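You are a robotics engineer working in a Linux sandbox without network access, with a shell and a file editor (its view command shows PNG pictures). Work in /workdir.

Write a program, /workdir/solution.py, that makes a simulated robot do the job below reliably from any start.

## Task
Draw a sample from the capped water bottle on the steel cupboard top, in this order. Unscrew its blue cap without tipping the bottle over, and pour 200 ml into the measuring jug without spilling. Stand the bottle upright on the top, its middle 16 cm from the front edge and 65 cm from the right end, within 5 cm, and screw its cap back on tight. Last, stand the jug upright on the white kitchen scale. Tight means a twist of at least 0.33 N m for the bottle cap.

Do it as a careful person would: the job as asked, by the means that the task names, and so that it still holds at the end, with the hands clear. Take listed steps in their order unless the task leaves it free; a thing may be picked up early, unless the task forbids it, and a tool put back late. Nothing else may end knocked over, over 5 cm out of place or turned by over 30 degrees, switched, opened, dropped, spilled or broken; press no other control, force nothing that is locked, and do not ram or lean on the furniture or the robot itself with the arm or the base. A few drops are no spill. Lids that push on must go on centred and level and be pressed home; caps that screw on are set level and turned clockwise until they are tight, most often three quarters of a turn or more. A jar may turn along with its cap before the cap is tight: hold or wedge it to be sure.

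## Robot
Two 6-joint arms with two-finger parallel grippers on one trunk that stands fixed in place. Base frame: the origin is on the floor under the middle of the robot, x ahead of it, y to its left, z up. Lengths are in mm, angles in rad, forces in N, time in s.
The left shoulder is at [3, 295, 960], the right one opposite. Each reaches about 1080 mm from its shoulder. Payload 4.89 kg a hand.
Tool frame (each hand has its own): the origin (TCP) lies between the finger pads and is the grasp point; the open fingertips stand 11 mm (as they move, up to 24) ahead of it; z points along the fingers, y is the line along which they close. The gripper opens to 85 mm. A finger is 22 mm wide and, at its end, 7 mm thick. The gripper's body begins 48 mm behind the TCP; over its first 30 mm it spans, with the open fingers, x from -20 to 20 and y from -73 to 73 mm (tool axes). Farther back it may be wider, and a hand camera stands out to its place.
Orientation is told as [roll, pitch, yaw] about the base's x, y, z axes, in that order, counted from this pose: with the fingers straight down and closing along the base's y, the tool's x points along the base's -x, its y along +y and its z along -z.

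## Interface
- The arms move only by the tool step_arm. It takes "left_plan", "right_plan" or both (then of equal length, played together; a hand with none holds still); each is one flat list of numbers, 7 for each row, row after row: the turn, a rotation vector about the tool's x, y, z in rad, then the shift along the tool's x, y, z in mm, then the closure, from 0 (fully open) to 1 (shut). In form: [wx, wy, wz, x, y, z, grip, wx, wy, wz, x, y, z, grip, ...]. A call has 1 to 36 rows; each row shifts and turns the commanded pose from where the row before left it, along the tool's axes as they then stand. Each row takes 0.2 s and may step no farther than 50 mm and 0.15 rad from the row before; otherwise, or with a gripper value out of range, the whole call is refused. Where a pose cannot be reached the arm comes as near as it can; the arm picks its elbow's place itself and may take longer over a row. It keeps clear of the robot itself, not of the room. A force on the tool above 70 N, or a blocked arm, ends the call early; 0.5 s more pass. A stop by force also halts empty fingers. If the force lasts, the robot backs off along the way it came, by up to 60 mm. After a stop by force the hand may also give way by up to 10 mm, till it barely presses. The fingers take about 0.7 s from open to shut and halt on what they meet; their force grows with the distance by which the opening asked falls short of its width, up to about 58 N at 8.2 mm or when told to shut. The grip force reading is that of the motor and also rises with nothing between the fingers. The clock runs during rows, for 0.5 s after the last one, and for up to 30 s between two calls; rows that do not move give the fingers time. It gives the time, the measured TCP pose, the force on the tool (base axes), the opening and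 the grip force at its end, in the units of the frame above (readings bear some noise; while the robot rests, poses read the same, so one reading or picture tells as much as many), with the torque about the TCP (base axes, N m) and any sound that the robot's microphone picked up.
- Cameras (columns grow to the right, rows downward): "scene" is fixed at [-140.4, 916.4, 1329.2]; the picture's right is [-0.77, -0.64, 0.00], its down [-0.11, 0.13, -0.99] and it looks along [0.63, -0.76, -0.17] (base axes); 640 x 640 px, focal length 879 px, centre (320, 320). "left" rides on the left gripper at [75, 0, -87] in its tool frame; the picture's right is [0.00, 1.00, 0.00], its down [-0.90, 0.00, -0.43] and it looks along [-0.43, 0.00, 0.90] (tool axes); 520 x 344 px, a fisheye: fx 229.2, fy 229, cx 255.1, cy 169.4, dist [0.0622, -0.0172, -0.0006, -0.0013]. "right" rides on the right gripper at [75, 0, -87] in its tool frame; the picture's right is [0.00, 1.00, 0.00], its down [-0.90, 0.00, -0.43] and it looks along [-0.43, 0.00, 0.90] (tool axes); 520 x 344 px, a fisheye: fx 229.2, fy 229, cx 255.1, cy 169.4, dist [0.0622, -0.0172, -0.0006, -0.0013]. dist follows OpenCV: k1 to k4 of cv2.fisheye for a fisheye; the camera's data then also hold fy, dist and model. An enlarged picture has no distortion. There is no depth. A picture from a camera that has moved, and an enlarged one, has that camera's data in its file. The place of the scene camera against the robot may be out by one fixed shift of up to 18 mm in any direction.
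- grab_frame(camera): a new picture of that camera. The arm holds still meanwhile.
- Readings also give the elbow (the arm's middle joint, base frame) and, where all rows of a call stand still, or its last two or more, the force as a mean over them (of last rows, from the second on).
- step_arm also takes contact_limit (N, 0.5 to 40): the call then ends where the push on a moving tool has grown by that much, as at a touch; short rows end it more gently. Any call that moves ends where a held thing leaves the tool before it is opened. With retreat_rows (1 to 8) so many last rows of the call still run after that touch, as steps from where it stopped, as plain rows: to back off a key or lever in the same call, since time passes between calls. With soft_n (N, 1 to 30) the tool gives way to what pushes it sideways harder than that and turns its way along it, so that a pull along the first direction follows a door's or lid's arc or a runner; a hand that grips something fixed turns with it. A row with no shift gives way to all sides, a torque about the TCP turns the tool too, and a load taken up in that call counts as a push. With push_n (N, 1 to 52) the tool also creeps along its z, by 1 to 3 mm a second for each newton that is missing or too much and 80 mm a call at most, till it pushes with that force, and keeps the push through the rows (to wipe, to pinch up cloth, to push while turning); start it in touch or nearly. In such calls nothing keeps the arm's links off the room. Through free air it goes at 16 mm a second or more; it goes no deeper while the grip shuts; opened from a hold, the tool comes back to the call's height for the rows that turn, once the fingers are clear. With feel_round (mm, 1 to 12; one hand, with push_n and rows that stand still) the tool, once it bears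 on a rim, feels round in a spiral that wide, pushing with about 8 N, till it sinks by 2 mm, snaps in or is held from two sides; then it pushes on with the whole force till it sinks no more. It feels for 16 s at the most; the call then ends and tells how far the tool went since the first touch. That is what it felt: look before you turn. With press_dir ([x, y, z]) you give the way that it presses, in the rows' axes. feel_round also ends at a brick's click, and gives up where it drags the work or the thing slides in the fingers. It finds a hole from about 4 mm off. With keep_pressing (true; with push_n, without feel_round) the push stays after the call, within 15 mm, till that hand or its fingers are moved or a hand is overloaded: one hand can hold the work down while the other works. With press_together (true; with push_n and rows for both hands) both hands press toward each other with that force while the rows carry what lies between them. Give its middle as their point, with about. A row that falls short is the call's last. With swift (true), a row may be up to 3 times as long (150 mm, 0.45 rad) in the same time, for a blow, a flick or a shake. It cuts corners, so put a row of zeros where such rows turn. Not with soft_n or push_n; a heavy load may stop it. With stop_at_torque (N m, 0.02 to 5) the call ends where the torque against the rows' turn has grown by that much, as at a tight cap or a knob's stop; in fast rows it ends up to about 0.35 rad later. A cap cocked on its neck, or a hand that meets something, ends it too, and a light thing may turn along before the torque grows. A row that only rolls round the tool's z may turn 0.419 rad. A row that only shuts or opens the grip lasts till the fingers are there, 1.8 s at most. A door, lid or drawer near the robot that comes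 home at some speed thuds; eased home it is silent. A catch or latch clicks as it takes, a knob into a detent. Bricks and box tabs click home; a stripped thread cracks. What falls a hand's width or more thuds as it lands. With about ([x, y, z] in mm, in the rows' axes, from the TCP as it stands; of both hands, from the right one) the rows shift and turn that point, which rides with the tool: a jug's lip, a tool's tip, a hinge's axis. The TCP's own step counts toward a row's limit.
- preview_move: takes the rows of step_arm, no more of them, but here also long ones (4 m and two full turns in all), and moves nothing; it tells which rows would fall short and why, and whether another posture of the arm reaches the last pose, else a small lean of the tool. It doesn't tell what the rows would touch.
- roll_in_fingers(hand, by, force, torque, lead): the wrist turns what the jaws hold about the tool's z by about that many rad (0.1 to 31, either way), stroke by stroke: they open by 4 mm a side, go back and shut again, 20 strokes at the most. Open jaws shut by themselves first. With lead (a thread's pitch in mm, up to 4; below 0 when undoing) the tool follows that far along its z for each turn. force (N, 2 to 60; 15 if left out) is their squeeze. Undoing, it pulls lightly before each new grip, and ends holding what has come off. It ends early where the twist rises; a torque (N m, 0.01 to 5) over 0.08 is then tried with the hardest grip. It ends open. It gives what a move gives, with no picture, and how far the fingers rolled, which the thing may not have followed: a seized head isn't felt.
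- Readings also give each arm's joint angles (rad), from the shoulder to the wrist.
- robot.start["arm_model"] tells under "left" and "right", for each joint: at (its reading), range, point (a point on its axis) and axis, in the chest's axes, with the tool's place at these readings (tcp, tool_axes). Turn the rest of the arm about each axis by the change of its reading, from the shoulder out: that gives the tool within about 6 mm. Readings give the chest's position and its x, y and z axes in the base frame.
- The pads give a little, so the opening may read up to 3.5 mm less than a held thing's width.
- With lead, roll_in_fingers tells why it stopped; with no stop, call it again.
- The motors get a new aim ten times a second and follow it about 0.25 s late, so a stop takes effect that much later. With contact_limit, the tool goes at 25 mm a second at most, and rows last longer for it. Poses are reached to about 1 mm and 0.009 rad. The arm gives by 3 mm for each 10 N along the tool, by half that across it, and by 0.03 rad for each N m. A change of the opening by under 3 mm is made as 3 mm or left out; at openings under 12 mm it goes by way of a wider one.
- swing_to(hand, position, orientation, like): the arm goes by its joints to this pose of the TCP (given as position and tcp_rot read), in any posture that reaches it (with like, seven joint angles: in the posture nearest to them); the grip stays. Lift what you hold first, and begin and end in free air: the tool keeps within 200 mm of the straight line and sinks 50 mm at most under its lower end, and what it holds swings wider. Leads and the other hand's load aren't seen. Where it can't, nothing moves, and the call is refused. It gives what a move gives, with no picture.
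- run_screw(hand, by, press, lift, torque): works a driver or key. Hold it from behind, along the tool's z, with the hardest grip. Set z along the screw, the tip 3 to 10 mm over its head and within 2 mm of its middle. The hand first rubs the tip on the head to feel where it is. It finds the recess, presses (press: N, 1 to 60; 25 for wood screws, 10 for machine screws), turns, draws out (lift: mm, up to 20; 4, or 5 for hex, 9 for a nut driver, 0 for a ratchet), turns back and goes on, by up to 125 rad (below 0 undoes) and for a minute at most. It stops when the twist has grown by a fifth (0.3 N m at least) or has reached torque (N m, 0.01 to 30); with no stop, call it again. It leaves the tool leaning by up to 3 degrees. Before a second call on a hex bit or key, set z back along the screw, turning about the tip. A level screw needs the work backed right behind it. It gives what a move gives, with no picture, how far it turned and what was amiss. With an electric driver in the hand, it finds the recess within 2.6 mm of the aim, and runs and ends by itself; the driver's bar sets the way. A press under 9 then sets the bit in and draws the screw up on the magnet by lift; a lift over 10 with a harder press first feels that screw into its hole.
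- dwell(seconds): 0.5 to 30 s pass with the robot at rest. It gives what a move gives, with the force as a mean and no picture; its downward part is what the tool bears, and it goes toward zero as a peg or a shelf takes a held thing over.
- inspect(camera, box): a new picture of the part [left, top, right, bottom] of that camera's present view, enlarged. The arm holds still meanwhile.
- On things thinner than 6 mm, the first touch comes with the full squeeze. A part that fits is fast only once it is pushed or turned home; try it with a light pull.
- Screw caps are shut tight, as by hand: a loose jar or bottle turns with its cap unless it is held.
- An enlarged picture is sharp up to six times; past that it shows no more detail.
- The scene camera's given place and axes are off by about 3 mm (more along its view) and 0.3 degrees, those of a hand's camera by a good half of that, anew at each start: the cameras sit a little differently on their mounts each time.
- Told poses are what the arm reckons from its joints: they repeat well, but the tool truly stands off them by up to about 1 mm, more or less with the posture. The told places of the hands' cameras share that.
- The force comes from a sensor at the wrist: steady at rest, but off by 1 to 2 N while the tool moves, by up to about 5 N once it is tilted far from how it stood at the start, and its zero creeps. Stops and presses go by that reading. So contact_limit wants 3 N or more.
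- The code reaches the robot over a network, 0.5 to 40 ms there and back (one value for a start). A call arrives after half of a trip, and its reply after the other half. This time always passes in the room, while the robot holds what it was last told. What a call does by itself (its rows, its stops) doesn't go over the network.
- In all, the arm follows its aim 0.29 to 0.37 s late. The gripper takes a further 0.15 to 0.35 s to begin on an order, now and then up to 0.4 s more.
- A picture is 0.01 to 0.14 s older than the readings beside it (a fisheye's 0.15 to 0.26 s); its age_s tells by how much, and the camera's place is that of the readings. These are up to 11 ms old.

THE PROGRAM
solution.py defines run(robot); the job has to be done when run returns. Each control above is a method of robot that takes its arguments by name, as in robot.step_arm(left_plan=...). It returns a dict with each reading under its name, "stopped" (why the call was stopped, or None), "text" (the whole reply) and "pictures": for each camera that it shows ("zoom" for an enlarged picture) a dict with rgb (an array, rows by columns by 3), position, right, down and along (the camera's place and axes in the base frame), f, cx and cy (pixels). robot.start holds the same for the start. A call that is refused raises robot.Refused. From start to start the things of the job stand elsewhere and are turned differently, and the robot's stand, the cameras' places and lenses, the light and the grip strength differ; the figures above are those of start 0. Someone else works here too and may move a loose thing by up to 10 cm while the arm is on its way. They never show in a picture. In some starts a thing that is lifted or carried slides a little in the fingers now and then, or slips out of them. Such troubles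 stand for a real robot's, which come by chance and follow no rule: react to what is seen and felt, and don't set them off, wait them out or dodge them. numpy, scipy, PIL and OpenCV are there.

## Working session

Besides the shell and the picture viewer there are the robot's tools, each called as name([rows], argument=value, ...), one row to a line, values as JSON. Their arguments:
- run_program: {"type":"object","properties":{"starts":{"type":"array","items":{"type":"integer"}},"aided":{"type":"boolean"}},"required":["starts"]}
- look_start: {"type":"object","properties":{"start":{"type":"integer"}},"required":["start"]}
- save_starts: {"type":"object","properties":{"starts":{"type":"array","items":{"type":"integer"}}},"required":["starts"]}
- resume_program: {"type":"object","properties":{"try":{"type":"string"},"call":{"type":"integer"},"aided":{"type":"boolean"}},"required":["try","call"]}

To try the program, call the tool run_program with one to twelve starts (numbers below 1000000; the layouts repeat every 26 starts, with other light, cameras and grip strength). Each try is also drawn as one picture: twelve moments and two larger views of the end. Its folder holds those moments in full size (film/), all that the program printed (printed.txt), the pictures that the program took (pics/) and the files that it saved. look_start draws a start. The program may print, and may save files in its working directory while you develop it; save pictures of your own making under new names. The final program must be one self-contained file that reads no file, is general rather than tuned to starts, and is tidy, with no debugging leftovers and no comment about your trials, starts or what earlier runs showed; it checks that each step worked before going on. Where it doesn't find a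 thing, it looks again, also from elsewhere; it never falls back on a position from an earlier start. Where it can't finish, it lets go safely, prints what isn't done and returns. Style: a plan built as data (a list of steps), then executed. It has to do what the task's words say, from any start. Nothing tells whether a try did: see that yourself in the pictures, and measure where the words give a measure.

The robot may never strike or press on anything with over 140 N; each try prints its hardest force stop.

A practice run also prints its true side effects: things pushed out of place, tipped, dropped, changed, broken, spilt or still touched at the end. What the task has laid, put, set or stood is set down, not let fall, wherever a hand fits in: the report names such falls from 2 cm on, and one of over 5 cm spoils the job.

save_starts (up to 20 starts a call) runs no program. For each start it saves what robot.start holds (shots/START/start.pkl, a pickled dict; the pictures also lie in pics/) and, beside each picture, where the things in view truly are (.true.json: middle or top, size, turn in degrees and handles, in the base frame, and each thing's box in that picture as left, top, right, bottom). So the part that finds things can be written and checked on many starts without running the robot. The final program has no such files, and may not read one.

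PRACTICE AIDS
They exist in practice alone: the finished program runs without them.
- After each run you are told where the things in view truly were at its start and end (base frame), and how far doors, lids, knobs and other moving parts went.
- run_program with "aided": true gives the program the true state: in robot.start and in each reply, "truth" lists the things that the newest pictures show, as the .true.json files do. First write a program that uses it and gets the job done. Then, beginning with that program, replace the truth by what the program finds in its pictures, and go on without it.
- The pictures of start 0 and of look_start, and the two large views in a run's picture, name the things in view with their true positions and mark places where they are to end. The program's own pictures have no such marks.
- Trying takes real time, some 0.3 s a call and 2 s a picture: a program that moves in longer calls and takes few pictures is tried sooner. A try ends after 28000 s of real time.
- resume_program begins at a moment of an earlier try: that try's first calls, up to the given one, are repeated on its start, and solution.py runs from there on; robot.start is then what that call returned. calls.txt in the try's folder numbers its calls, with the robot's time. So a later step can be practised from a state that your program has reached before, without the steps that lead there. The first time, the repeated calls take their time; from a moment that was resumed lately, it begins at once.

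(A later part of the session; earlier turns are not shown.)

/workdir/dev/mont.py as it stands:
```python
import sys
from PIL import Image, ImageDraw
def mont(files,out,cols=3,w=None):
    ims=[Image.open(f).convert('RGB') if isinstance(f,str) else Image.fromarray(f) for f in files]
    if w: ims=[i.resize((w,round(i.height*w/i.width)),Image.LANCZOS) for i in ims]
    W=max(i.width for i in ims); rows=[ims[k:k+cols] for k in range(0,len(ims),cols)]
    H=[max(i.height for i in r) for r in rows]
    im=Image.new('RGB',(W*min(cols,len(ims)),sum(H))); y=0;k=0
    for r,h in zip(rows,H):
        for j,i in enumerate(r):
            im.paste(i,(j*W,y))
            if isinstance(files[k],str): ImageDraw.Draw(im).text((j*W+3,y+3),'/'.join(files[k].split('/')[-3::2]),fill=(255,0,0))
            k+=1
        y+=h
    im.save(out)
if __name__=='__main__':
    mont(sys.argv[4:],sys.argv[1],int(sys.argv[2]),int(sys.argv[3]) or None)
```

```bash
cd /workdir/dev; sed -n 420,840p p3_steps.py
```

```text
        self.move_bottle(max(spots, key=lambda spot: self.room_at(spot) - 0.2 * apart(spot, self.place)))
        if apart(self.bottle.foot, self.place) > PLACE_TOLERANCE - 10:
            raise Trouble("the bottle stands off its place")

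    def let_go_of_bottle(self):
        self.park_right()
        self.rest_left(DIPPED)
        self.check_bottle()

    def check_bottle(self):
        self.bottle = self.find(A_BOTTLE, self.bottle)
        if apart(self.bottle.foot, self.place) > PLACE_TOLERANCE - 5:
            raise Trouble("the bottle stands off its place")

    # pouring

    def bring_bottle_to_jug(self):
        self.jug = self.find(A_JUG, self.jug)
        for _ in range(4):
            self.park_right()
            if self.bottle_stands:
                self.lift_bottle()
            ready = best_pouring(self.hold, self.jug).pose(CARRY_TILT)
            self.left.move(self.left.pose.at_height(CARRY_Z), speed=80)
            self.left.move(ready.at_height(CARRY_Z), speed=80, spin=12)
            self.measure_hold()
            if not self.jug_has_moved():
                return best_pouring(self.hold, self.jug)
        raise Trouble("the jug keeps moving")

    def tilt_bottle(self, way, tilt, spin):
        now = way.hold.tilt(self.left.pose)
        tilts = np.linspace(now, tilt, int(abs(tilt - now) / 4) + 2)[1:]
        self.left.move(*map(way.pose, tilts), speed=50, spin=spin)

    def measure_sample(self):
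        """The volume in the jug as the right hand sees it from where it is, or None."""
        picture = self.right.close_up(self.jug.foot + UP * 85, 135)
        jug, strength = see_jug(picture, self.jug.foot)
        if strength > A_JUG.clear and apart(jug.foot, self.jug.foot) > 20:
            raise Trouble("the jug has moved")
        return see_sample(picture, jug if strength > A_JUG.clear else self.jug)

    def pour_by_stages(self, way):
        """Each tilt is reckoned from the bottle's shape; the level in the jug corrects it and ends the last."""
        surplus = 0.0
        for goal in (SAMPLE_ML - 85, SAMPLE_ML - 28, SAMPLE_ML + 4, SAMPLE_ML + 8, SAMPLE_ML + 12):
            if self.poured > goal - 8:
                continue
            self.tilt_bottle(way, tilt_keeping(self.filling - goal + surplus), 0.8)
            for seconds in (0.5, 0.5, 1, 1.5, 2, 2) if goal > SAMPLE_ML else (9,):
                self.link.call("dwell", seconds=seconds)
                seen = self.measure_sample()
                self.poured = seen or self.poured
                if self.poured > SAMPLE_ML - 8:
                    return
            reckoned = self.filling - volume_kept(way.hold.tilt(self.left.pose))
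            self.poured = seen or reckoned + surplus
            surplus = self.poured - reckoned

    def pour(self):
        way = self.bring_bottle_to_jug()
        self.left.move(way.pose(CARRY_TILT), speed=50, spin=12)
        try:
            self.tilt_bottle(way, 45, 8)
            self.tilt_bottle(way, min(STEEP_TILT, tilt_keeping(self.filling - 90)), 3)
            self.measure_hold()
            way = replace(way, hold=self.hold)
            self.pour_by_stages(way)
        finally:
            self.tilt_bottle(way, CARRY_TILT, 14)
            self.left.move(self.left.pose.at_height(CARRY_Z), speed=60)
        self.poured = self.measure_sample() or self.poured
        print(f"The jug holds {self.poured:.0f} ml.")
        if self.poured < SAMPLE_ML - SAMPLE_TOLERANCE:
            raise Trouble("the jug holds too little")
        if self.poured > SAMPLE_ML + SAMPLE_TOLERANCE:
            self.faults.append(f"keep the sample to {SAMPLE_ML} ml")

    # the cap

    def neck_views(self):
        """Two close-ups of the bottle's neck from opposite sides, each with the tool's axes."""
        foot, views = self.bottle.foot, []
        over = over_neck(foot, OVER_BOTTLE + 15)
        self.raise_right()
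        self.right.set_jaws(CAP_OPEN_GAP)
        self.right.move(over)
        for roll in (-90, 90):
            self.right.move(over, over.rolled(roll))
            views.append((self.right.close_up(foot + UP * MOUTH_Z, 45), self.right.pose.axes))
        self.right.move(over)
        return views

    def find_cap_on_neck(self):
        """The middle of the open end of the cap on the bottle, or None; the first look also trues up the camera."""
        views = self.neck_views()
        shut = Pose(self.bottle.foot + UP * (CAP_TOP_Z - CAP_HEIGHT), np.eye(3))
        caps = [see_cap(picture, shut, (10, 10, 5, *PLUMB)) for picture, _ in views]
        if not all(caps):
            return None
        middle = np.mean([cap.position for cap in caps], 0)
        if self.cap is None:
            middle[2] = shut.position[2]
            self.right.mount_error = np.mean([(cap.position - middle) @ axes for cap, (_, axes) in zip(caps, views)], 0)
        self.cap = Standing(at_height(middle, TOP_Z))
        return middle

    def roll_cap(self, way, torque):
        """Turns the cap stroke by stroke (way 1 shuts, -1 opens); returns why that ended and the angle (rad)."""
        rolled = 0.0
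        for _ in range(2):
            reply = self.link.call("roll_in_fingers", hand="right", by=15 * way, force=30, lead=CAP_LEAD * way,
                                   torque=torque)
            rolled += abs(reply["fingers rolled"])
            if reply["stopped"]:
                break
        return reply["stopped"] or "it turns on and on", rolled

    def unscrew_cap(self):
        cap = self.find_cap_on_neck()
        if cap is None and self.cap is None:
            raise Trouble("no cap is to be seen on the bottle")
        if cap is None:
            return
        self.adjust_grip()
        grip = over_neck(cap, FINGERTIPS - 1)
        self.right.move(grip.raised(35), exact=True)
        self.right.move(grip, speed=30, exact=True)
        ended, _ = self.roll_cap(-1, 1.5)
        if "come off" not in ended:
            self.right.set_jaws(CAP_OPEN_GAP)
            raise Trouble(f"the cap has not come off: {ended}")
        self.right.set_jaws(CAP_GRIP_GAP)
        self.cap_hold = CAP_HELD_PLAINLY
        self.right.move(self.right.pose.at_height(TOP_Z + OVER_BOTTLE), speed=30)
        if not self.holds_cap:
            raise Trouble("the cap is not in the right hand")

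    def obstacles(self):
        """What the right hand has to keep clear of near the top."""
        left_hand = ball_posts(hand_balls("left", self.left.pose, True, self.left.gap))
        return bottle_posts(self.bottle) + jug_posts(self.jug) + crate_posts(self.corner) + left_hand

    def cap_spot(self):
        """A spot to the right of the bottle's place that is in reach and leaves the hand room, also later."""
        holding_there = hand_balls("left", waist_grasp(self.place, self.jug)[0], True, BOTTLE_GRIP_GAP)
        posts = self.obstacles() + bottle_posts(Standing(self.place)) + ball_posts(holding_there)

        def merit(spot):
            room = clearance(hand_balls("right", over_neck(spot, FINGERTIPS), False, CAP_OPEN_GAP), posts)
            return min(room, 25) + 3 * min(right_slack(spot, OVER_BOTTLE), 10)
        spots = [(x, y, 0) for x in range(240, 90, -10) for y in range(540, 410, -10)]
        return max(self.corner.pose.to_base(spots), key=merit)

    def lay_cap_aside(self):
        if not self.holds_cap:
            return
        self.raise_right()
        self.unroll_right()
        self.cap = Standing(self.cap_spot())
        down = cap_release(self.cap_hold, self.cap.foot)
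        self.lower_right(down.raised(14))
        if not self.right.feel(down.raised(-8), 4):
            raise Trouble("the cap did not meet the top")
        self.right.set_jaws(CAP_OPEN_GAP)
        self.right.move(down.raised(14), down.backed(60), speed=60)
        _, contrast = spot_loose_cap(self.right.close_up(self.cap.foot, 90), self.cap.foot)
        self.raise_right()
        self.unroll_right()
        if contrast < A_CAP.faint:
            raise Trouble("the cap does not lie where it was put")

    def grip_loose_cap(self):
        self.right.set_jaws(CAP_OPEN_GAP)
        self.cap = self.find(A_CAP, self.cap)
        pictures = [self.look_from(eye, replace(A_CAP, radius=30), self.cap.foot) for eye in A_CAP.eyes[1::-1]]
        cap = see_lying_cap(pictures, self.cap.foot)
        if not cap:
            raise Trouble("it is not to be seen how the cap lies")
        way = best_cap_grasp(cap, self.obstacles())
        self.lower_right(cap_grasp(cap, *way).backed(CAP_LOOK_BACK))
        middle = cap.to_base(CAP_MIDDLE)
        cap, outline = see_cap_lying_so(self.right.close_up(middle, 50), middle, cap.axes)
        if outline < CAP_OUTLINE / 3:
            raise Trouble("the cap is not where it was")
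        grasp = cap_grasp(cap, *way)
        self.right.move(grasp.backed(25), exact=True)
        if self.right.feel(grasp, 6, speed=20) and self.right.miss(grasp)[0] > 4:
            raise Trouble("the fingers have met something on their way to the cap")
        self.right.set_jaws(CAP_GRIP_GAP)
        if not self.holds_cap:
            raise Trouble("the fingers have missed the cap")
        self.cap_hold = Pose(grasp.to_local(cap.position), grasp.axes.T @ cap.axes)
        self.raise_right()

    def pick_up_cap(self):
        """Takes the loose cap from straight above; one that lies wrong is first turned and laid down again."""
        for _ in range(5):
            self.grip_loose_cap()
            if lean(-self.cap_hold.axes[:, 2]) < 5:
                self.unroll_right()
                return
            self.lay_cap_aside()
        raise Trouble("the cap does not come to lie upright")

    def retrieve_cap(self):
        """Brings the cap back to its spot from wherever it is, with the left hand out of the way."""
        if not self.holds_cap:
            self.park_right()
            self.rest_left(LEVEL)
            self.pick_up_cap()
        self.lay_cap_aside()
        self.take_bottle()

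    def find_mouth(self):
        pictures = [picture for picture, _ in self.neck_views()]
        held = self.hold.body(self.left.pose)
        guess = Body(at_height(held.position, TOP_Z), held.axes, held.squeeze)
        body, outline = BOTTLE.fit(pictures, guess, (8, 8, 1, 1, 1, 0.04), 10)
        if outline < 25:
            raise Trouble("the bottle's mouth is not to be seen")
        return at_height(body.to_base(UP * MOUTH_Z), TOP_Z)

    def seating_pose(self):
        """The right hand's pose that sets the held cap level on the neck, from a look at the cap."""
        tool = self.right.pose
        guess = Pose(tool.to_base(CAP_HELD_PLAINLY.position), tool.axes @ CAP_HELD_PLAINLY.axes)
        cap = see_cap(self.right.close_up(tool.to_base([0, 0, 25]), 45), guess, (4, 2, 4, 0.5, 5))
        if not cap or not self.holds_cap:
            raise Trouble("the cap is not in the right hand")
        axes = over_neck(self.mouth, 0).axes
        if lean(cap.axes[:, 2]) > 2.5:
            axes = axes @ turn_onto(cap.axes[:, 2] @ tool.axes, -UP)
        return Pose(self.mouth + UP * CAP_SEAT_Z + CAP_MIDDLE - axes @ tool.to_local(cap.to_base(CAP_MIDDLE)), axes)

    def set_cap_on(self):
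        self.mouth = self.find_mouth()
        self.pick_up_cap()
        for _ in range(2):
            self.right.move(over_neck(self.mouth, OVER_BOTTLE - 10), speed=60)
            seat = self.seating_pose()
            self.right.move(seat.raised(14), speed=30, exact=True)
            touched = self.right.feel(seat.raised(-5), 5)
            if touched and self.right.pose.position[2] > seat.position[2] + 4:
                self.right.play([np.zeros(6)] * 3, push_n=8, feel_round=3)
            if touched and self.holds_cap and self.right.pose.position[2] < seat.position[2] + 4:
                self.right.set_jaws(CAP_NEAR_GAP)
                return
            self.right.move(self.right.pose.raised(12), speed=30)
        raise Trouble("the cap does not go over the neck")

    def twist_borne(self):
        """Turns the clamped cap on by small steps, and tells the twist that it then bears."""
        self.right.set_jaws(CAP_NEAR_GAP)
        self.unroll_right()
        at_rest = self.right.reading("torque")[2]
        self.right.set_jaws(0)
        twist = 0.0
        for _ in range(12):
            if twist > CAP_TWIST_NM or not self.holds_cap:
                break
            self.right.play([[0, 0, 0.06, 0, 0, 0], np.zeros(6), np.zeros(6)])
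            twist = max(twist, self.right.reading("torque")[2] - at_rest)
        self.right.set_jaws(CAP_OPEN_GAP)
        return twist

    def screw_cap_tight(self):
        self.adjust_grip()
        self.right.move(over_neck(self.mouth, CAP_SEAT_Z + FINGERTIPS - 1), speed=20, exact=True)
        _, rolled = self.roll_cap(1, CAP_TWIST_NM + 0.05)
        twist = self.twist_borne()
        self.raise_right()
        shut = Pose(self.mouth + UP * (CAP_TOP_Z - CAP_HEIGHT), np.eye(3))
        cap = see_cap(self.right.close_up(shut.position + CAP_MIDDLE, 45), shut, (2, 2, 5, 5, 5))
        if not cap or rolled < np.pi or cap.position[2] > shut.position[2] + 3 or lean(cap.axes[:, 2]) > 6:
            raise Trouble("the cap does not sit down on its thread")
        print(f"The cap bears {twist:.2f} N m.")
        if twist < TIGHT_NM + 0.08:
            raise Trouble("the cap is not tight")

    # the jug

    def find_jug(self):
        """Finds the jug on the top or on the scale."""
        self.jug = self.find(A_JUG, self.jug)
        level = TOP_Z + SCALE_HEIGHT * (apart(self.jug.foot, self.scale.foot) < SCALE_WIDTH / 2)
        if level != self.jug.foot[2]:
            self.jug = self.find(A_JUG, Standing(at_height(self.jug.foot, level)), widely=False)

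    def take_jug(self):
        self.rest_left(DIPPED)
        self.left.set_jaws(RIM_OPEN_GAP)
        self.scale = self.find(A_SCALE, self.scale)
        for _ in range(4):
            self.find_jug()
            grasp = rim_grasp(self.jug, self.bottle)
            self.left.move(grasp.raised(110).shifted(-60 * heading(bearing(grasp.position - ARM_BASES["left"]))))
            self.left.move(grasp.raised(45), speed=80)
            if not self.jug_has_moved():
                break
            self.rest_left(DIPPED)
        else:
            raise Trouble("the jug keeps moving")
        if self.left.feel(grasp, 5, speed=20):
            raise Trouble("a finger has met the jug's rim")
        self.left.set_jaws(0)
        self.pinch = grasp
        if not self.holds_jug:
            raise Trouble("the fingers have missed the jug's wall")

    def set_jug_down(self, down):
        self.left.move(down.at_height(self.left.pose.position[2]), speed=60, spin=15)
        if not self.left.feel(down.raised(-12), 4):
            raise Trouble("the jug has met nothing to stand on")
        self.left.set_jaws(RIM_OPEN_GAP)
        self.rest_left(DIPPED)

    def stand_jug_on_scale(self):
        lifted = self.pinch.raised(JUG_LIFT)
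        axes = turn(UP, wrapped(-20 - bearing(self.pinch.axes[:, 2]))) @ self.pinch.axes

        def on_pan():
            return Pose(self.scale.foot + UP * SCALE_HEIGHT - axes @ self.pinch.to_local(self.jug.foot), axes)
        over = on_pan().at_height(lifted.position[2])
        self.left.move(lifted, speed=30)
        self.left.move(lifted.shifted((over.position - lifted.position) / 3), over, speed=60, spin=15)
        self.scale = self.find(A_SCALE, self.scale, widely=False)
        if not self.holds_jug:
            raise Trouble("the jug is not in the left hand")
        self.set_jug_down(on_pan())
        self.jug = Standing(self.scale.foot + UP * SCALE_HEIGHT)
        self.find_jug()
        if np.abs(self.scale.pose.to_local(self.jug.foot)[:2]).max() > PAN_HALF_WIDTH - JUG_FOOT_RADIUS + 8:
            raise Trouble("the jug stands off the middle of the pan")

    # ending, in order or after trouble

    def clear_hands(self):
        self.check_bottle()
        self.park_right()

    def clear_right(self):
        self.lay_cap_aside()
        self.right.set_jaws(CAP_OPEN_GAP)
        self.raise_right()
        self.unroll_right()
        self.park_right()

    def clear_left(self):
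        """Sets down what the left hand carries, or draws it back empty; a standing bottle stays held."""
        if self.holds_jug:
            self.set_jug_down(self.pinch)
        elif not self.holds_bottle:
            self.rest_left(self.posture or LEVEL)
        elif not self.bottle_stands:
            self.move_bottle(self.bottle.foot)

    def release_standing_bottle(self):
        if self.holds_bottle and self.bottle_stands:
            self.rest_left(LEVEL)


# ------------------------------------------------------------------- the plan

@dataclass(frozen=True)
class Step:
    """An action that checks its own result, and the actions that restore its footing before a new try."""
    what: str
    action: Callable
    remedy: tuple = ()


TRIES = 3
OPEN_AGAIN = (Job.take_bottle, Job.unscrew_cap, Job.retrieve_cap)
PLAN = [
    Step("find the things on the top", Job.survey),
    Step("take hold of the bottle", Job.take_bottle),
    Step("bring the bottle within the right hand's reach", Job.bring_bottle_into_reach, (Job.take_bottle,)),
    Step("unscrew the cap", Job.unscrew_cap, (Job.take_bottle,)),
    Step("lay the cap aside", Job.lay_cap_aside, OPEN_AGAIN),
    Step(f"pour {SAMPLE_ML} ml into the jug", Job.pour, (Job.take_bottle,)),
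    Step("stand the bottle on its place", Job.stand_bottle, (Job.take_bottle,)),
    Step("set the cap on the bottle", Job.set_cap_on, OPEN_AGAIN),
    Step("screw the cap tight", Job.screw_cap_tight, (*OPEN_AGAIN, Job.set_cap_on)),
    Step("let go of the bottle", Job.let_go_of_bottle, (Job.take_bottle, Job.stand_bottle)),
    Step("take hold of the jug", Job.take_jug),
    Step("stand the jug on the scale", Job.stand_jug_on_scale, (Job.take_jug,)),
    Step("clear the hands", Job.clear_hands),
]


def make_safe(job, *actions):
    for action in actions:
        try:
            action(job)
        except Trouble as trouble:
            print(f"Trouble while clearing the hands: {trouble}.")


def carry_out(job, step):
    """Tries a step till it has worked; tells whether it did."""
    for attempt in range(TRIES):
        try:
            for action in (*step.remedy, step.action) if attempt else (step.action,):
                action(job)
            return True
        except Trouble as trouble:
            print(f"Trouble while trying to {step.what}: {trouble}.")
            make_safe(job, Job.clear_right, Job.clear_left)
    return False


def run(robot):
    job = Job(robot)
    to_do = list(PLAN)
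    while to_do and carry_out(job, to_do[0]):
        to_do.pop(0)
    make_safe(job, Job.release_standing_bottle)
    not_done = job.faults + [step.what for step in to_do]
    print(f"Not done: {'; '.join(not_done)}." if not_done else "The job is done.")
```

```bash
cd /workdir/dev; cat p2_vision.py; cat log.py dbg.py build.sh; cat rep.py
```

```text
# ------------------------------------------- seeing: outlines of round things

CYAN = np.array([-1.0, 1.0, 0.0], np.float32)
VIOLET = np.array([1.0, -2.0, 1.0], np.float32)


def blurred(image, sigma):
    return cv2.GaussianBlur(image, (0, 0), sigma)


def colour_edges(camera, colour):
    """The points at which this colour falls off steeply.

    Each has a row of three vectors: the eye, the ray, and the way in which the colour falls, whose length is
    the angle that the point covers. The second result tells how steep each fall is.
    """
    slope = np.stack(np.gradient(blurred(camera.rgb @ colour, 1.5)), -1)
    steepness = np.linalg.norm(slope, axis=-1)
    spots = np.argwhere(steepness > 1.8)
    fall = -unit(slope[tuple(spots.T)])
    before, here, after = (ndimage.map_coordinates(steepness, (spots + step * fall).T, order=1, mode="nearest")
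                           for step in (-1, 0, 1))
    peak = (here > before) & (here >= after)
    offset = (before - after)[peak] / (2 * (before - 2 * here + after)[peak])
    pixels, fall = (spots[peak] + offset[:, None] * fall[peak])[:, ::-1] + 0.5, fall[peak, ::-1]
    rays = camera.rays(pixels)
    across = np.cross(rays, camera.rays(pixels + fall[:, ::-1] * [1, -1]))
    return np.stack([np.broadcast_to(camera.pose.position, rays.shape), rays, across], 1), here[peak]


@dataclass(frozen=True)
class Body(Pose):
    """The pose of a thing's foot, for a thing that a grip may have squeezed along its y."""
    squeeze: float = 1.0

    @property
    def scale(self):
        return np.array([1, self.squeeze, 1])

    def to_base(self, points):
        return super().to_base(points * self.scale)

    def to_local(self, points):
        return super().to_local(points) / self.scale


class Solid:
    """A body of revolution about its own z, whose outline can be fitted to the edges in pictures."""
    CELL = 0.125
    MARGIN = 24

    def __init__(self, profile, colour):
        self.colour = colour
        self.middle = UP * profile[:, 0].mean()
        self.size = np.linalg.norm(profile - [self.middle[2], 0], axis=1).max()
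        self.low = profile[0, 0] - self.MARGIN
        heights = np.arange(self.low, profile[-1, 0] + self.MARGIN, self.CELL)
        radii = np.arange(0, profile[:, 1].max() + self.MARGIN, self.CELL)
        inside = radii < np.interp(heights, *profile.T, left=-1, right=-1)[:, None]
        depth = ndimage.distance_transform_edt(~inside) - ndimage.distance_transform_edt(inside)
        self.distances = blurred(depth * self.CELL, 1.5)

    def distance(self, points):
        cells = np.stack([points[..., 2] - self.low, np.hypot(points[..., 0], points[..., 1])]) / self.CELL
        return ndimage.map_coordinates(self.distances, cells, order=1, mode="nearest")

    def graze(self, eyes, rays):
        """For each ray the point at which it comes nearest to the body, or goes deepest into it."""
        points = eyes + rays * np.sum((self.middle - eyes) * rays, -1, keepdims=True)
        for span, count in ((self.size, 41), (self.size / 20, 21)):
            trials = points[:, None] + np.linspace(-span, span, count)[:, None] * rays[:, None]
            points = trials[np.arange(len(trials)), self.distance(trials).argmin(1)]
        return points

    def fit(self, cameras, guess, freedom, reach):
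        """The pose that fits the edges within reach of the guess, with the length of outline that bears it out.

        freedom tells how far the guess may be off, in its own axes: three shifts in mm, two tilts in degrees
        and the share by which the body may be squeezed along its y.
        """
        edges, steepness = map(np.concatenate, zip(*(colour_edges(camera, self.colour) for camera in cameras)))
        stiffness = 1 / (np.array(freedom) * [1, 1, 1, np.pi / 180, np.pi / 180, 1] + 1e-6) ** 2
        body, change = guess, np.zeros(6)
        for window in np.geomspace(reach, 1.0, 14):
            eyes, rays = body.to_local(edges[:, 0]), unit(edges[:, 1] @ body.axes / body.scale)
            across = edges[:, 2] @ body.axes * body.scale
            points = self.graze(eyes, rays)
            gaps = self.distance(points)
            normals = np.stack([self.distance(points + step) - self.distance(points - step)
                                for step in 0.5 * np.eye(3)], -1)
            lengths = np.linalg.norm(across, axis=1) * np.linalg.norm(points - eyes, axis=1)
            facing = np.sum(normals * unit(across), 1) > 0.85
            weights = facing * lengths * np.maximum(1 - (gaps / window) ** 2, 0) ** 2
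            weights *= np.minimum(steepness / 6, 1) ** 2
            slopes = np.column_stack([normals, np.cross(points - self.middle, normals)[:, :2],
                                      normals[:, 1] * points[:, 1]])
            change += np.linalg.solve(slopes.T * weights @ slopes + np.diag(stiffness),
                                      slopes.T * weights @ gaps - stiffness * change)
            axes = guess.axes @ Rotation.from_rotvec([*change[3:5], 0]).as_matrix()
            middle = guess.to_base(self.middle) + guess.axes @ change[:3]
            body = Body(middle - axes @ self.middle, axes, guess.squeeze + change[5])
            near = np.abs(gaps) < 2 * window + 4
            edges, steepness = edges[near], steepness[near]
        return body, weights.sum() / len(cameras)


BOTTLE = Solid(BOTTLE_PROFILE, CYAN)
CAP = Solid(np.array([(0, CAP_RADIUS), (CAP_HEIGHT - 1, CAP_RADIUS), (CAP_HEIGHT, CAP_RADIUS - 1)]), VIOLET)


def water_line_strength(camera, bottle, levels):
    """How sharply the picture changes across each of these levels, on both the near and the far wall."""
    heights, angles = np.meshgrid(np.arange(30, 211, 0.25), np.arange(1.0, 360, 2))
    facing = bearing(bottle.to_local(camera.pose.position))
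    wall = (bottle_radius(heights) - BOTTLE_WALL)[..., None] * heading(facing + angles) + heights[..., None] * UP
    colours = camera.sample(blurred(camera.rgb, 0.7), bottle.to_base(wall))
    sectors = (angles // 12).astype(int)
    level = wall @ bottle.axes[2]
    cells = np.clip(np.round((level - levels[0]) / (levels[1] - levels[0])), 0, len(levels) - 1).astype(int)
    sums = np.zeros((30, len(levels), 4))
    np.add.at(sums, (sectors, cells), np.concatenate([colours, np.ones_like(colours[..., :1])], -1))
    sums[:, [0, -1]] = 0
    sums = ndimage.gaussian_filter1d(sums, 1.5, axis=1)
    means = sums[..., :3] / np.maximum(sums[..., 3:], 1e-6)
    filled = ndimage.minimum_filter1d(sums[..., 3] > 0.3, 7, axis=1)
    steps = np.abs(np.gradient(means.sum(-1), axis=1)) * filled
    steps = np.minimum(steps / (np.median(steps[filled]) + 1e-6), 8)
    near, far = np.r_[0:5, 25:30], np.r_[9:21]
    return np.sqrt(steps[near].mean(0) * steps[far].mean(0))


# ------------------------------------------------ seeing: level, flat outlines

def slid(image, rows, columns):
    shift = np.array([[1, 0, columns], [0, 1, rows]])
    return cv2.warpAffine(image, shift, image.shape[::-1], borderMode=cv2.BORDER_REPLICATE)


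def softened(values, half):
    """Squeezes values into -1 to 1, so that a few strong ones do not outvote many faint ones."""
    return values / np.hypot(values, half)


def bright_line(inside, on, outside):
    return np.maximum(softened(on - (inside + outside) / 2 - np.abs(inside - outside) / 4, 0.03), -0.5)


def bright_inside(inside, on, outside):
    return softened(inside - np.minimum(on, outside), 0.2)


def dark_surround(inside, on, outside):
    return softened(inside - outside, 0.25)


class Outline:
    """A level curve, told counter-clockwise in a thing's own axes, and how a picture changes across it."""
    WAYS = 24

    def __init__(self, points, response, width, colour=(1 / 3, 1 / 3, 1 / 3)):
        self.points = points
        self.outward = unit(np.cross(np.gradient(points, axis=0), UP))
        self.response = response
        self.width = width
        self.colour = np.array(colour, np.float32)

    def image(self, camera, place):
        pixels_per_mm = camera.focal[0] / np.linalg.norm(place - camera.pose.position)
        return np.log(blurred(camera.rgb @ self.colour, max(0.6, 0.25 * self.width * pixels_per_mm)) + 10)

    def strength(self, views, pose):
        """How well the curve shows at this pose, from 0 to 1."""
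        points = pose.to_base(self.points + np.array([-1, 0, 1])[:, None, None] * self.width * self.outward)
        return np.mean([self.response(*camera.sample(image, points)) * camera.sees(points[1])
                        for camera, image in views])

    def search(self, views, middle, half, yaws):
        """The best of all places within half of the middle, at each of these turns."""
        cell = self.width / 2
        margin = int(np.linalg.norm(self.points[:, :2], axis=1).max() / cell) + 2
        count = 2 * int(half / cell) + 1
        ticks = (np.arange(count + 2 * margin) - margin - count // 2) * cell
        plane = middle + np.stack(np.meshgrid(ticks, ticks, self.points[0, 2], indexing="ij"), -1)[:, :, 0]
        maps = np.zeros((self.WAYS, *plane.shape[:2]), np.float32)
        for camera, image in views:
            flat, seen = camera.sample(image, plane), camera.sees(plane)
            for way, (x, y, _) in enumerate(heading(np.arange(self.WAYS) * 360 / self.WAYS) * 2):
                maps[way] += self.response(slid(flat, x, y), flat, slid(flat, -x, -y)) * seen
        found = []
        for yaw in yaws:
            cells = np.round(self.points @ turn(UP, yaw).T / cell).astype(int) + margin
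            ways = [round((bearing(outward) + yaw) * self.WAYS / 360) % self.WAYS for outward in self.outward]
            votes = sum(maps[way, x:x + count, y:y + count] for way, (x, y, _) in zip(ways, cells))
            x, y = np.unravel_index(votes.argmax(), votes.shape)
            found.append((votes.max(), Standing(at_height(plane[margin + x, margin + y], middle[2]), yaw)))
        return max(found, key=lambda entry: entry[0])[1]

    def find(self, cameras, middle, half, yaws):
        """Where the thing stands on the level of the middle, and how well its outline shows there."""
        views = [(camera, self.image(camera, middle)) for camera in cameras]
        rough = self.search(views, middle, half, yaws)

        def standing(change):
            return Standing(rough.foot + [change[0], change[1], 0], wrapped(rough.yaw + change[2]))
        simplex = np.vstack([np.zeros(3), np.diag([self.width / 2, self.width / 2, (yaws[1] - yaws[0]) / 2])])
        best = optimize.minimize(lambda change: -self.strength(views, standing(change).pose), np.zeros(3),
                                 method="Nelder-Mead", options={"initial_simplex": simplex, "xatol": 0.1})
        return standing(best.x), -best.fun


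def jug_rim():
    angles = np.arange(-180.0, 180, 5)
    radii = JUG_RIM_RADIUS + 11 * np.exp(-((180 - np.abs(angles)) / 20) ** 2)
    return radii[:, None] * heading(angles) + UP * JUG_HEIGHT


def scale_edge():
    ways = heading(np.arange(0.0, 360, 5))
    sizes = np.linalg.norm(ways[:, :2] / [SCALE_WIDTH / 2, SCALE_LENGTH / 2], ord=10, axis=1)
    return ways / sizes[:, None] + UP * SCALE_HEIGHT


def top_corner():
    return np.array([(0, y, 0) for y in np.linspace(700, 10, 30)] + [(x, 0, 0) for x in np.linspace(10, 170, 25)])


JUG_RIM = Outline(jug_rim(), bright_line, 3.0)
SCALE_EDGE = Outline(scale_edge(), bright_inside, 4.0, colour=(1, 0, 0))
TOP_CORNER = Outline(top_corner(), dark_surround, 8.0, colour=(0, 0, 1))


# -------------------------------------------------------- seeing: the things

PLUMB = (0.05, 0.05)
CAP_MIDDLE = UP * CAP_HEIGHT / 2
CAP_OUTLINE = 30


def see_corner(camera, middle):
    """The top's front right corner, turned so that its x runs to the wall."""
    corner, strength = TOP_CORNER.find([camera], middle, 300, range(-12, 13, 2))
    return corner if strength > 0.65 else None


def see_scale(camera, middle):
    """The middle of the scale's pan, turned so that its y points to the display, and how well it shows."""
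    scale, strength = SCALE_EDGE.find([camera], middle, 160, range(-90, 90, 3))

    def brightness(end, points):
        return camera.sample(camera.rgb[..., 0], end.pose.to_base(points)).mean()
    white = brightness(scale, grid(UP * SCALE_HEIGHT, PAN_HALF_WIDTH, 10)) > 90
    strip = [(x, y, SCALE_HEIGHT) for x in range(-30, 31, 4) for y in range(78, 95, 4)]
    ends = [Standing(scale.foot, wrapped(scale.yaw + half_turn)) for half_turn in (0, 180)]
    display = min(ends, key=lambda end: brightness(end, strip))
    return Standing(display.pose.to_base([0, -PAN_TO_SCALE_MIDDLE, 0]), display.yaw), strength * white


def see_jug(camera, middle):
    """The jug on the level of the middle, turned so that its x points to the handle, and how well it shows."""
    return JUG_RIM.find([camera], middle, 130, range(0, 360, 10))


def see_sample(camera, jug):
    """The volume in the jug, from the circle that best fits the edge of the water's darker surface."""
    levels = np.arange(JUG_FLOOR_Z + 4, 60, 0.125)
    image = np.log(blurred(camera.rgb.mean(2), 1.2) + 10)
    radii = jug_bore(levels) + np.arange(-3.0, 3.6, 0.25)[:, None]
    rings = camera.sample(image, jug.foot + levels[:, None, None] * UP
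                          + radii[..., None, None] * heading(np.arange(0, 360, 3.0)))
    strengths = ndimage.gaussian_filter(softened(rings[10:] - rings[:-10], 0.04).mean(-1), (1, 4), mode="nearest")
    return jug_volume(levels[strengths.max(0).argmax()]) if strengths.max() > 0.35 else None


def see_bottle(camera, middle):
    """The bottle that stands on the top near the middle, and the length of outline that shows."""
    feet = grid(at_height(middle, TOP_Z), 150, 5)
    heights = np.arange(10.0, 205, 16)
    cyan = blurred(camera.rgb @ CYAN, 1.5)
    aside = unit(np.cross(feet - camera.pose.position, UP))[:, None] * bottle_radius(heights)[:, None]
    votes = 0
    for out, weight in ((-0.8, 1), (0.8, 1), (-1.25, -0.8), (1.25, -0.8)):
        points = feet[:, None] + heights[:, None] * UP + out * aside
        votes += weight * (camera.sample(cyan, points) * camera.sees(points)).mean(1)
    fits = [BOTTLE.fit([camera], Body(foot, np.eye(3)), (20, 20, 0.5, *PLUMB, 0), 10)
            for foot in feet[np.argsort(-votes)[:4]]]
    bottle, outline = max(fits, key=lambda fit: fit[1])
    return Standing(at_height(bottle.position, TOP_Z)), outline


def see_filling(cameras, bottle):
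    """The volume in the standing bottle, from its water line."""
    levels = np.arange(90, 210, 0.25)
    bodies = [BOTTLE.fit([camera], Body(bottle.foot, np.eye(3)), (5, 5, 3, 0.3, 0.3, 0), 6)[0] for camera in cameras]
    strengths = np.mean([water_line_strength(camera, body, levels) for camera, body in zip(cameras, bodies)], 0)
    return volume_under(levels[strengths.argmax()], 0) if strengths.max() > 2 * np.median(strengths) else None


def see_cap(camera, guess, freedom):
    """The pose of the cap's open end, near the guess."""
    cap, outline = CAP.fit([camera], Body(guess.position, guess.axes), (*freedom, 0), 8)
    return cap if outline > CAP_OUTLINE else None


def spot_loose_cap(camera, middle):
    """Roughly where the cap lies on the top: the most violet patch of its size, and its contrast."""
    spots = grid(at_height(middle, TOP_Z) + CAP_MIDDLE, 160, 4)
    violet = blurred(camera.rgb @ VIOLET / (camera.rgb.sum(2) + 30), 1.0)
    ring = heading(np.arange(0, 360, 30.0))
    inner, outer = (camera.sample(violet, spots[:, None] + radius * ring) for radius in (6, 30))
    contrasts = (inner.mean(1) - np.sort(outer, 1)[:, -3]) * camera.sees(spots)
    return Standing(at_height(spots[contrasts.argmax()], TOP_Z)), contrasts.max()


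def resting_height(axis):
    """How high the cap's middle is when the cap touches the top with its axis so."""
    return CAP_HEIGHT / 2 * abs(axis[2]) + CAP_RADIUS * np.hypot(axis[0], axis[1])


def see_cap_lying_so(camera, place, axes):
    """The cap that lies about so near this place, and the length of outline that shows."""
    middle = at_height(place, TOP_Z + resting_height(axes[:, 2]))
    upward = np.abs(axes[2])
    freedom = (*(10.3 - 10 * upward), *(0.05 + 15 * upward[:2]), 0)
    return CAP.fit([camera], Body(middle - axes @ CAP_MIDDLE, axes), freedom, 10)


def end_looks_hollow(camera, cap, height):
    """Tells whether the cap's end at this height shows a bright rim round a darker inside."""
    rings = np.arange(10.5, 14.6, 0.5)[:, None, None] * heading(np.arange(0, 360, 10.0)) + UP * height
    shades = np.log(camera.sample(blurred(camera.rgb[..., 2], 1.5), cap.to_base(rings)) + 10)
    return np.median(shades[-4:].max(0) - shades[:-3].min(0)) > 0.16


def see_lying_cap(cameras, place):
    """The pose of the loose cap, which may lie flat or on its edge and either way round; or None."""
    attitudes = [np.eye(3)] + [pointing(yaw) for yaw in range(0, 180, 30)]
    fits = max(([see_cap_lying_so(camera, place, axes) for camera in cameras] for axes in attitudes),
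               key=lambda fits: sum(outline for _, outline in fits))
    views = [(unit(camera.pose.position - cap.position) @ cap.axes[:, 2], camera, cap)
             for camera, (cap, outline) in zip(cameras, fits) if outline > CAP_OUTLINE]
    if not views:
        return None
    facing, camera, cap = max(views, key=lambda view: abs(view[0]))
    if end_looks_hollow(camera, cap, CAP_HEIGHT * (facing > 0)) == (facing > 0):
        return Pose(cap.to_base(UP * CAP_HEIGHT), cap.axes @ turn(AHEAD, 180))
    return cap

# ---- development logging
import json as _json, sys as _sys
_T={}; _LOG=open('log.jsonl','w'); _call=Link.call
def _logged(self,control,**k):
    r=_call(self,control,**k)
    for t in (r.get('truth') or []): _T[t['name']]=t
    f=_sys._getframe(1); st=[]
    while f:
        st.append(f'{f.f_code.co_name}:{f.f_lineno}'); f=f.f_back
        if f and f.f_code.co_name=='run': break
    rec={a:b for a,b in r.items() if a not in('text','pictures','arm_model') and 'chest' not in a and not isinstance(b,dict)}
    rec.update(control=control,stack=st[::-1],args={a:b for a,b in k.items() if 'plan' not in a},pics=list(r.get('pictures') or []))
    rec['extra']=[l for l in r['text'].split('\n') if not l.startswith(('left_','right_','chest','time_s','left joints','right joints','taken')) and 'it has an f' not in l]
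    _LOG.write(_json.dumps(rec,default=lambda o:np.asarray(o).tolist())+'\n'); _LOG.flush()
    return r
Link.call=_logged

# ---- development prints
import builtins as _b
_D=open('dbg.txt','w')
def print(*a):
    s=' '.join(map(str,a)).replace('np.float64','').replace('np.float32','')
    _D.write(s+'\n'); _D.flush()
    if not s.startswith((' ','==')): _b.print(s)
def _spy(owner,name,show):
    f=getattr(owner,name) if not isinstance(owner,dict) else owner[name]
    def g(*a,**k):
        r=f(*a,**k)
        try: print('   ',name,show(r,*a))
        except Exception as e: print('   spy',name,e)
        return r
    if isinstance(owner,dict): owner[name]=g
    else: setattr(owner,name,g)
_r=lambda v,n=1: np.round(np.asarray(v,float),n).tolist()
for _n in ('JUG_RIM','SCALE_EDGE','TOP_CORNER'): _spy(globals()[_n],'find',lambda r,*a,n=_n:(n,_r(r[0].foot),round(r[0].yaw),round(r[1],2)))
_spy(CAP,'fit',lambda r,*a:('CAP',_r(r[0].position),round(lean(r[0].axes[:,2]),1),round(r[1])))
_spy(BOTTLE,'fit',lambda r,*a:('BOTTLE',_r(r[0].position),round(lean(r[0].axes[:,2]),1),round(r[1])))
_spy(Job,'find',lambda r,j,t,*a:(t.name,_r(r.foot)))
_spy(Job,'measure_hold',lambda r,j:(_r(j.hold.foot+WAIST_Z*j.hold.axis),_r(j.hold.axis[1:]*57.3),j.left.gap,j.left.grip_force))
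_spy(Job,'measure_sample',lambda r,j:(r and round(r,1),'tilt',round(j.hold.tilt(j.left.pose),2),'reckoned',round(j.filling-volume_kept(j.hold.tilt(j.left.pose)),1),'V0',round(j.filling)))
_spy(Job,'find_mouth',lambda r,j:(_r(r),_r(j.bottle.foot)))
_spy(Job,'find_cap_on_neck',lambda r,j:(r,_r(j.right.mount_error)))
_spy(Job,'roll_cap',lambda r,j,*a:(r,_r(j.right.pose.position),j.left.grip_force))
_spy(Job,'seating_pose',lambda r,j:_r(r.position))
_spy(Arm,'feel',lambda r,a,t,*b:(a.name,r,_r(a.pose.position)))
_spy(globals(),'best_pouring',lambda r,*a:(r.yaw,r.spin,r.short,[round(wrist('left',p,True)[1]) for p in (r.pose(30).at_height(CARRY_Z),r.pose(45),r.pose(86))]))
_co=carry_out
_J=[0]
def carry_out(job,step):
    _J[0]=job
    print('==',step.what,job.link.readings['time_s'],'call',_N[0]); return _co(job,step)
_N=[0]; _c2=Link.call
def _count(self,c,**k):
    _N[0]+=1; return _c2(self,c,**k)
Link.call=_count
_run0=run
def run(robot):
    _run0(robot)
    j=_J[0]
    if j.scale:
        u,v=np.clip(Camera(robot.start['pictures']['scene']).pixels(j.scale.pose.to_base([0,104,18])),60,580)
        robot.inspect(camera='scene',box=[int(u-60),int(v-60),int(u+60),int(v+60)])
cd /workdir/dev; (cat p1_core.py; echo; cat p2_vision.py p3_steps.py "$@") > ../solution.py; python -m py_compile ../solution.py; rm -rf ../__pycache__
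"""pour readings and a rectified montage of the scale's display from the pictures of a run"""
import sys,glob,re,json,os
from mont import mont
from PIL import Image, ImageDraw
import numpy as np
exec(open('p1_core.py').read())
ds=sorted(glob.glob(f'/workdir/runs/{int(sys.argv[1]):03d}_*'),key=lambda d:int(d.split('start')[-1])); ims=[]
def cam(f):
    j=json.load(open(f[:-4]+'.json')); j['rgb']=np.array(Image.open(f).convert('RGB')); return Camera(j)
for d in ds:
    T=open(d+'/dbg.txt').read() if os.path.exists(d+'/dbg.txt') else ''
    print(d.split('/')[-1],'V0',*set(re.findall(r"'V0', (\d+)",T)),' '.join('%s/%.0f'%(a,float(b)) for a,b in re.findall(r"measure_sample \(\(?([\w.]+)\)?, 'tilt', [\d.]+, 'reckoned', \(?([-\d.]+)",T)))
    s=re.findall(r"find \('scale', \[([-\d.]+), ([-\d.]+)",T)
    if not s: continue
    x,y=map(float,s[-1]); row=[]
    X,Y=np.meshgrid(np.arange(x-45,x+45,0.5),np.arange(y+130,y+80,-0.5)); P=np.stack([X,Y,0*X+918],-1)[::-1,::-1]
    for f in sorted(glob.glob(d+'/pics/*.png'))[-3::2]:
        c=cam(f); row.append(c.sample(c.rgb,P).astype(np.uint8))
    im=Image.fromarray(np.vstack(row)); ImageDraw.Draw(im).text((3,3),d.split('/')[-1],fill=(255,0,0),font_size=16); ims.append(np.array(im))
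mont(ims,'/tmp/a.png',6,200)
```

```bash
cd /workdir/dev; cat lg.py exp.py; ls ../runs | tail -15; grep -n "==\|feel\|Trouble" ../runs/034_start42/dbg.txt | tail -20; python rep.py 34
```

```text
import json,sys,glob,numpy as np
def recs(run):
    run=str(run)
    if '_' in run: n,s=run.split('_'); d=f'/workdir/runs/{int(n):03d}_start{s}'
    else: d=glob.glob(f'/workdir/runs/{int(run):03d}_*')[0]
    R=[json.loads(l) for l in open(d+'/log.jsonl')]
    P=sorted(glob.glob(d+'/pics/*.png')); P=P[3:] if '000_' in P[0] else P; k=0
    for r in R:
        r['files']=P[k:k+len(r['pics'])]; k+=len(r['pics'])
    return d,R
if __name__=='__main__':
    d,R=recs(sys.argv[1]); a=int(sys.argv[2]); b=int(sys.argv[3]) if len(sys.argv)>3 else None; h=sys.argv[4] if len(sys.argv)>4 else 'right'
    for i,r in list(enumerate(R,1))[a:b]:
        st=[s for s in r['stack'] if s.split(':')[0] not in('play','travel','call','<listcomp>','enlarged')][-2:]
        if r['control'] in('grab_frame','inspect'): print(i,r['control'],st,[f.split('/')[-1] for f in r['files']]); continue
        print(i,r.get('time_s'),r['control'],st,r.get(h+'_position'),r.get(h+'_tcp_rot'),'F',r.get(h+'_force'),'gap',r.get(h+'_finger_gap'),r.get(h+'_gripper_force'),r.get(h+'_joint angles') if len(sys.argv)>5 else '',r['extra'])

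def resumed(robot):
    st=dict(robot.start); pics={}
    r=robot.dwell(seconds=0.5); st.update(r)
    for c in ('left','right'):
        g=robot.grab_frame(camera=c); pics.update(g['pictures'])
        for t in g.get('truth') or []: _T[t['name']]=t
    st['pictures']=pics; robot.start=st
    job=Job(robot)
    return job
031_start15
032_start15
033_start15
034_start16
034_start42
034_start52
034_start54
034_start55
034_start56
034_start58
034_start59
034_start60
034_start62
034_start64
034_start65
34:== bring the bottle within the right hand's reach 45.2 call 33
39:    feel ('left', True, [725.3, -80.2, 1038.2])
42:== unscrew the cap 57.9 call 45
47:== lay the cap aside 125.7 call 58
48:    feel ('right', True, [786.8, -260.0, 923.2])
49:== pour 200 ml into the jug 146.7 call 67
71:== stand the bottle on its place 223.1 call 94
74:    feel ('left', True, [707.6, -151.3, 1038.3])
77:== set the cap on the bottle 244.6 call 106
96:    feel ('right', False, [785.7, -261.0, 925.3])
99:    feel ('right', True, [705.6, -149.8, 1152.0])
100:== screw the cap tight 297.2 call 134
104:== let go of the bottle 345.0 call 143
110:== take hold of the jug 364.6 call 152
117:    feel ('left', True, [961.7, -41.0, 1040.6])
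118:Trouble while trying to take hold of the jug: a finger has met the jug's rim.
125:    feel ('left', True, [962.4, -41.7, 1040.3])
126:Trouble while trying to take hold of the jug: a finger has met the jug's rim.
133:    feel ('left', True, [960.3, -42.6, 1040.5])
134:Trouble while trying to take hold of the jug: a finger has met the jug's rim.
034_start16 V0 411 101.6/115 165.7/185 178.1/229 181.0/229 207.0/229 207.0/-158
034_start42 V0 527 127.8/119 162.8/164 193.5/201 196.3/-42
034_start52 V0 460 110.0/115 166.6/172 176.2/217 191.5/217 195.4/217 206.0/-108
034_start54 V0 540 110.9/110 171.4/170 181.9/205 189.6/205 194.4/205 202.1/-28
034_start55 V0 504 109.0/112 173.3/179 183.8/209 185.8/209 186.7/209 211.8/209 207.0/-64
034_start56 V0 438 120.3/113 180.0/169 180.0/185 181.9/185 183.8/185 186.7/185 186.7/185 191.5/185 187.7/203 205.0/203 207.9/-130
034_start58 V0 486 120.3/114 165.7/165 188.6/206 194.4/206 197.3/-82
034_start59 V0 482 107.2/107 161.9/171 171.4/210 187.7/210 192.5/210 202.1/-86
034_start60 V0 386 105.3/114 158.1/176 172.4/220 172.4/220 201.2/220 201.2/-183
034_start62 V0 429 110.9/111 166.6/174 183.8/212 195.4/212 198.3/-140
034_start64 V0 399 101.6/120 177.1/196 182.9/228 188.6/228 195.4/228 200.2/-170
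034_start65 V0 471 110.9/110 160.9/171 179.1/219 184.8/219 185.8/219 206.0/219 209.9/-98
```

View /tmp/a.png

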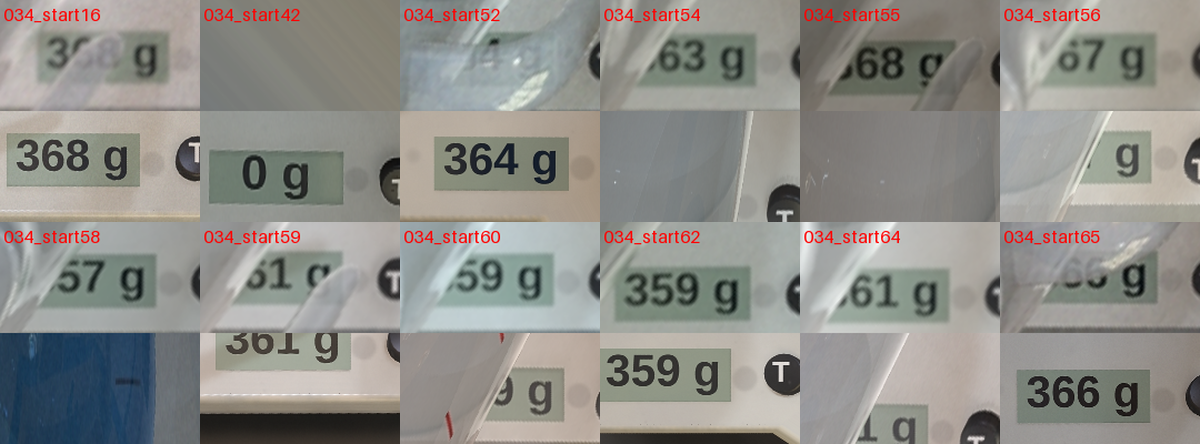

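```bash
cd /workdir/dev; python lg.py 34_42 152 185 left | grep -v "inspect\|grab" | grep "feel\|take_jug" | cut -c1-330; echo; python lg.py 34_16 150 200 left | grep "feel\|set_jaws" | cut -c1-330; sed -n 110,118p ../runs/034_start42/dbg.txt
```

```text
162 381.9 step_arm ['feel:425', '_count:1705'] [961.7, -41.0, 1040.6] [0.085, -1.082, -1.301] F [-2.2, 0.8, 2.3] gap 40.3 0.0  ["stopped in row 12 (left hand): the force on the tool changed by as much as was asked; the commanded pose now lies on the row's line, as far along as the tool got"]
177 411.9 step_arm ['feel:425', '_count:1705'] [962.4, -41.7, 1040.3] [0.087, -1.075, -1.295] F [-2.2, 1.0, 2.5] gap 40.3 0.0  ["stopped in row 12 (left hand): the force on the tool changed by as much as was asked; the commanded pose now lies on the row's line, as far along as the tool got"]

158 370.3 step_arm ['set_jaws:380', '_count:1705'] [600.0, 229.5, 1249.5] [0.0, -0.7, -0.347] F [0.4, 0.1, 0.3] gap 39.6 0.1  []
167 385.7 step_arm ['feel:425', '_count:1705'] [959.3, -44.7, 1039.0] [0.082, -1.077, -1.29] F [-0.9, -1.8, 2.0] gap 39.6 0.1  ["stopped in row 12 (left hand): the force on the tool changed by as much as was asked; the commanded pose now lies on the row's line, as far along as the tool got"]
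168 386.6 step_arm ['set_jaws:380', '_count:1705'] [959.3, -44.7, 1039.1] [0.082, -1.079, -1.29] F [-0.8, -1.9, 1.9] gap 39.6 0.2  []
173 398.8 step_arm ['set_jaws:380', '_count:1705'] [600.5, 231.0, 1248.1] [0.004, -0.703, -0.354] F [0.5, 0.3, 1.0] gap 39.6 0.1  []
182 415.7 step_arm ['feel:425', '_count:1705'] [958.5, -45.9, 1038.8] [0.103, -1.077, -1.314] F [0.7, -1.7, 5.4] gap 39.6 0.2  []
183 417.1 step_arm ['set_jaws:380', '_count:1705'] [958.6, -44.9, 1039.5] [0.1, -1.075, -1.313] F [1.4, -2.3, 5.5] gap 8.7 55.7  []
189 432.4 step_arm ['feel:425', '_count:1705'] [645.0, 136.0, 1066.4] [0.094, -1.077, -0.452] F [-0.3, -0.1, -1.2] gap 6.4 54.9  ["stopped in row 7 (left hand): the force on the tool changed by as much as was asked; the commanded pose now lies on the row's line, as far along as the tool got"]
190 433.8 step_arm ['set_jaws:380', '_count:1705'] [645.1, 136.1, 1066.5] [0.094, -1.086, -0.452] F [-0.4, 0.1, 2.2] gap 40.0 0.0  []
== take hold of the jug 364.6 call 152
    find ('SCALE_EDGE', [665.2, 211.6, 900.0], 0, (0.94))
    find ('scale', [665.2, 193.6, 900.0])
    find ('JUG_RIM', [1015.2, -22.2, 900.0], 73, (0.57))
    find ('jug', [1015.2, -22.2, 900.0])
    find ('JUG_RIM', [1013.9, -24.0, 900.0], 3, (0.5))
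    find ('jug', [1013.9, -24.0, 900.0])
    feel ('left', True, [961.7, -41.0, 1040.6])
Trouble while trying to take hold of the jug: a finger has met the jug's rim.
```

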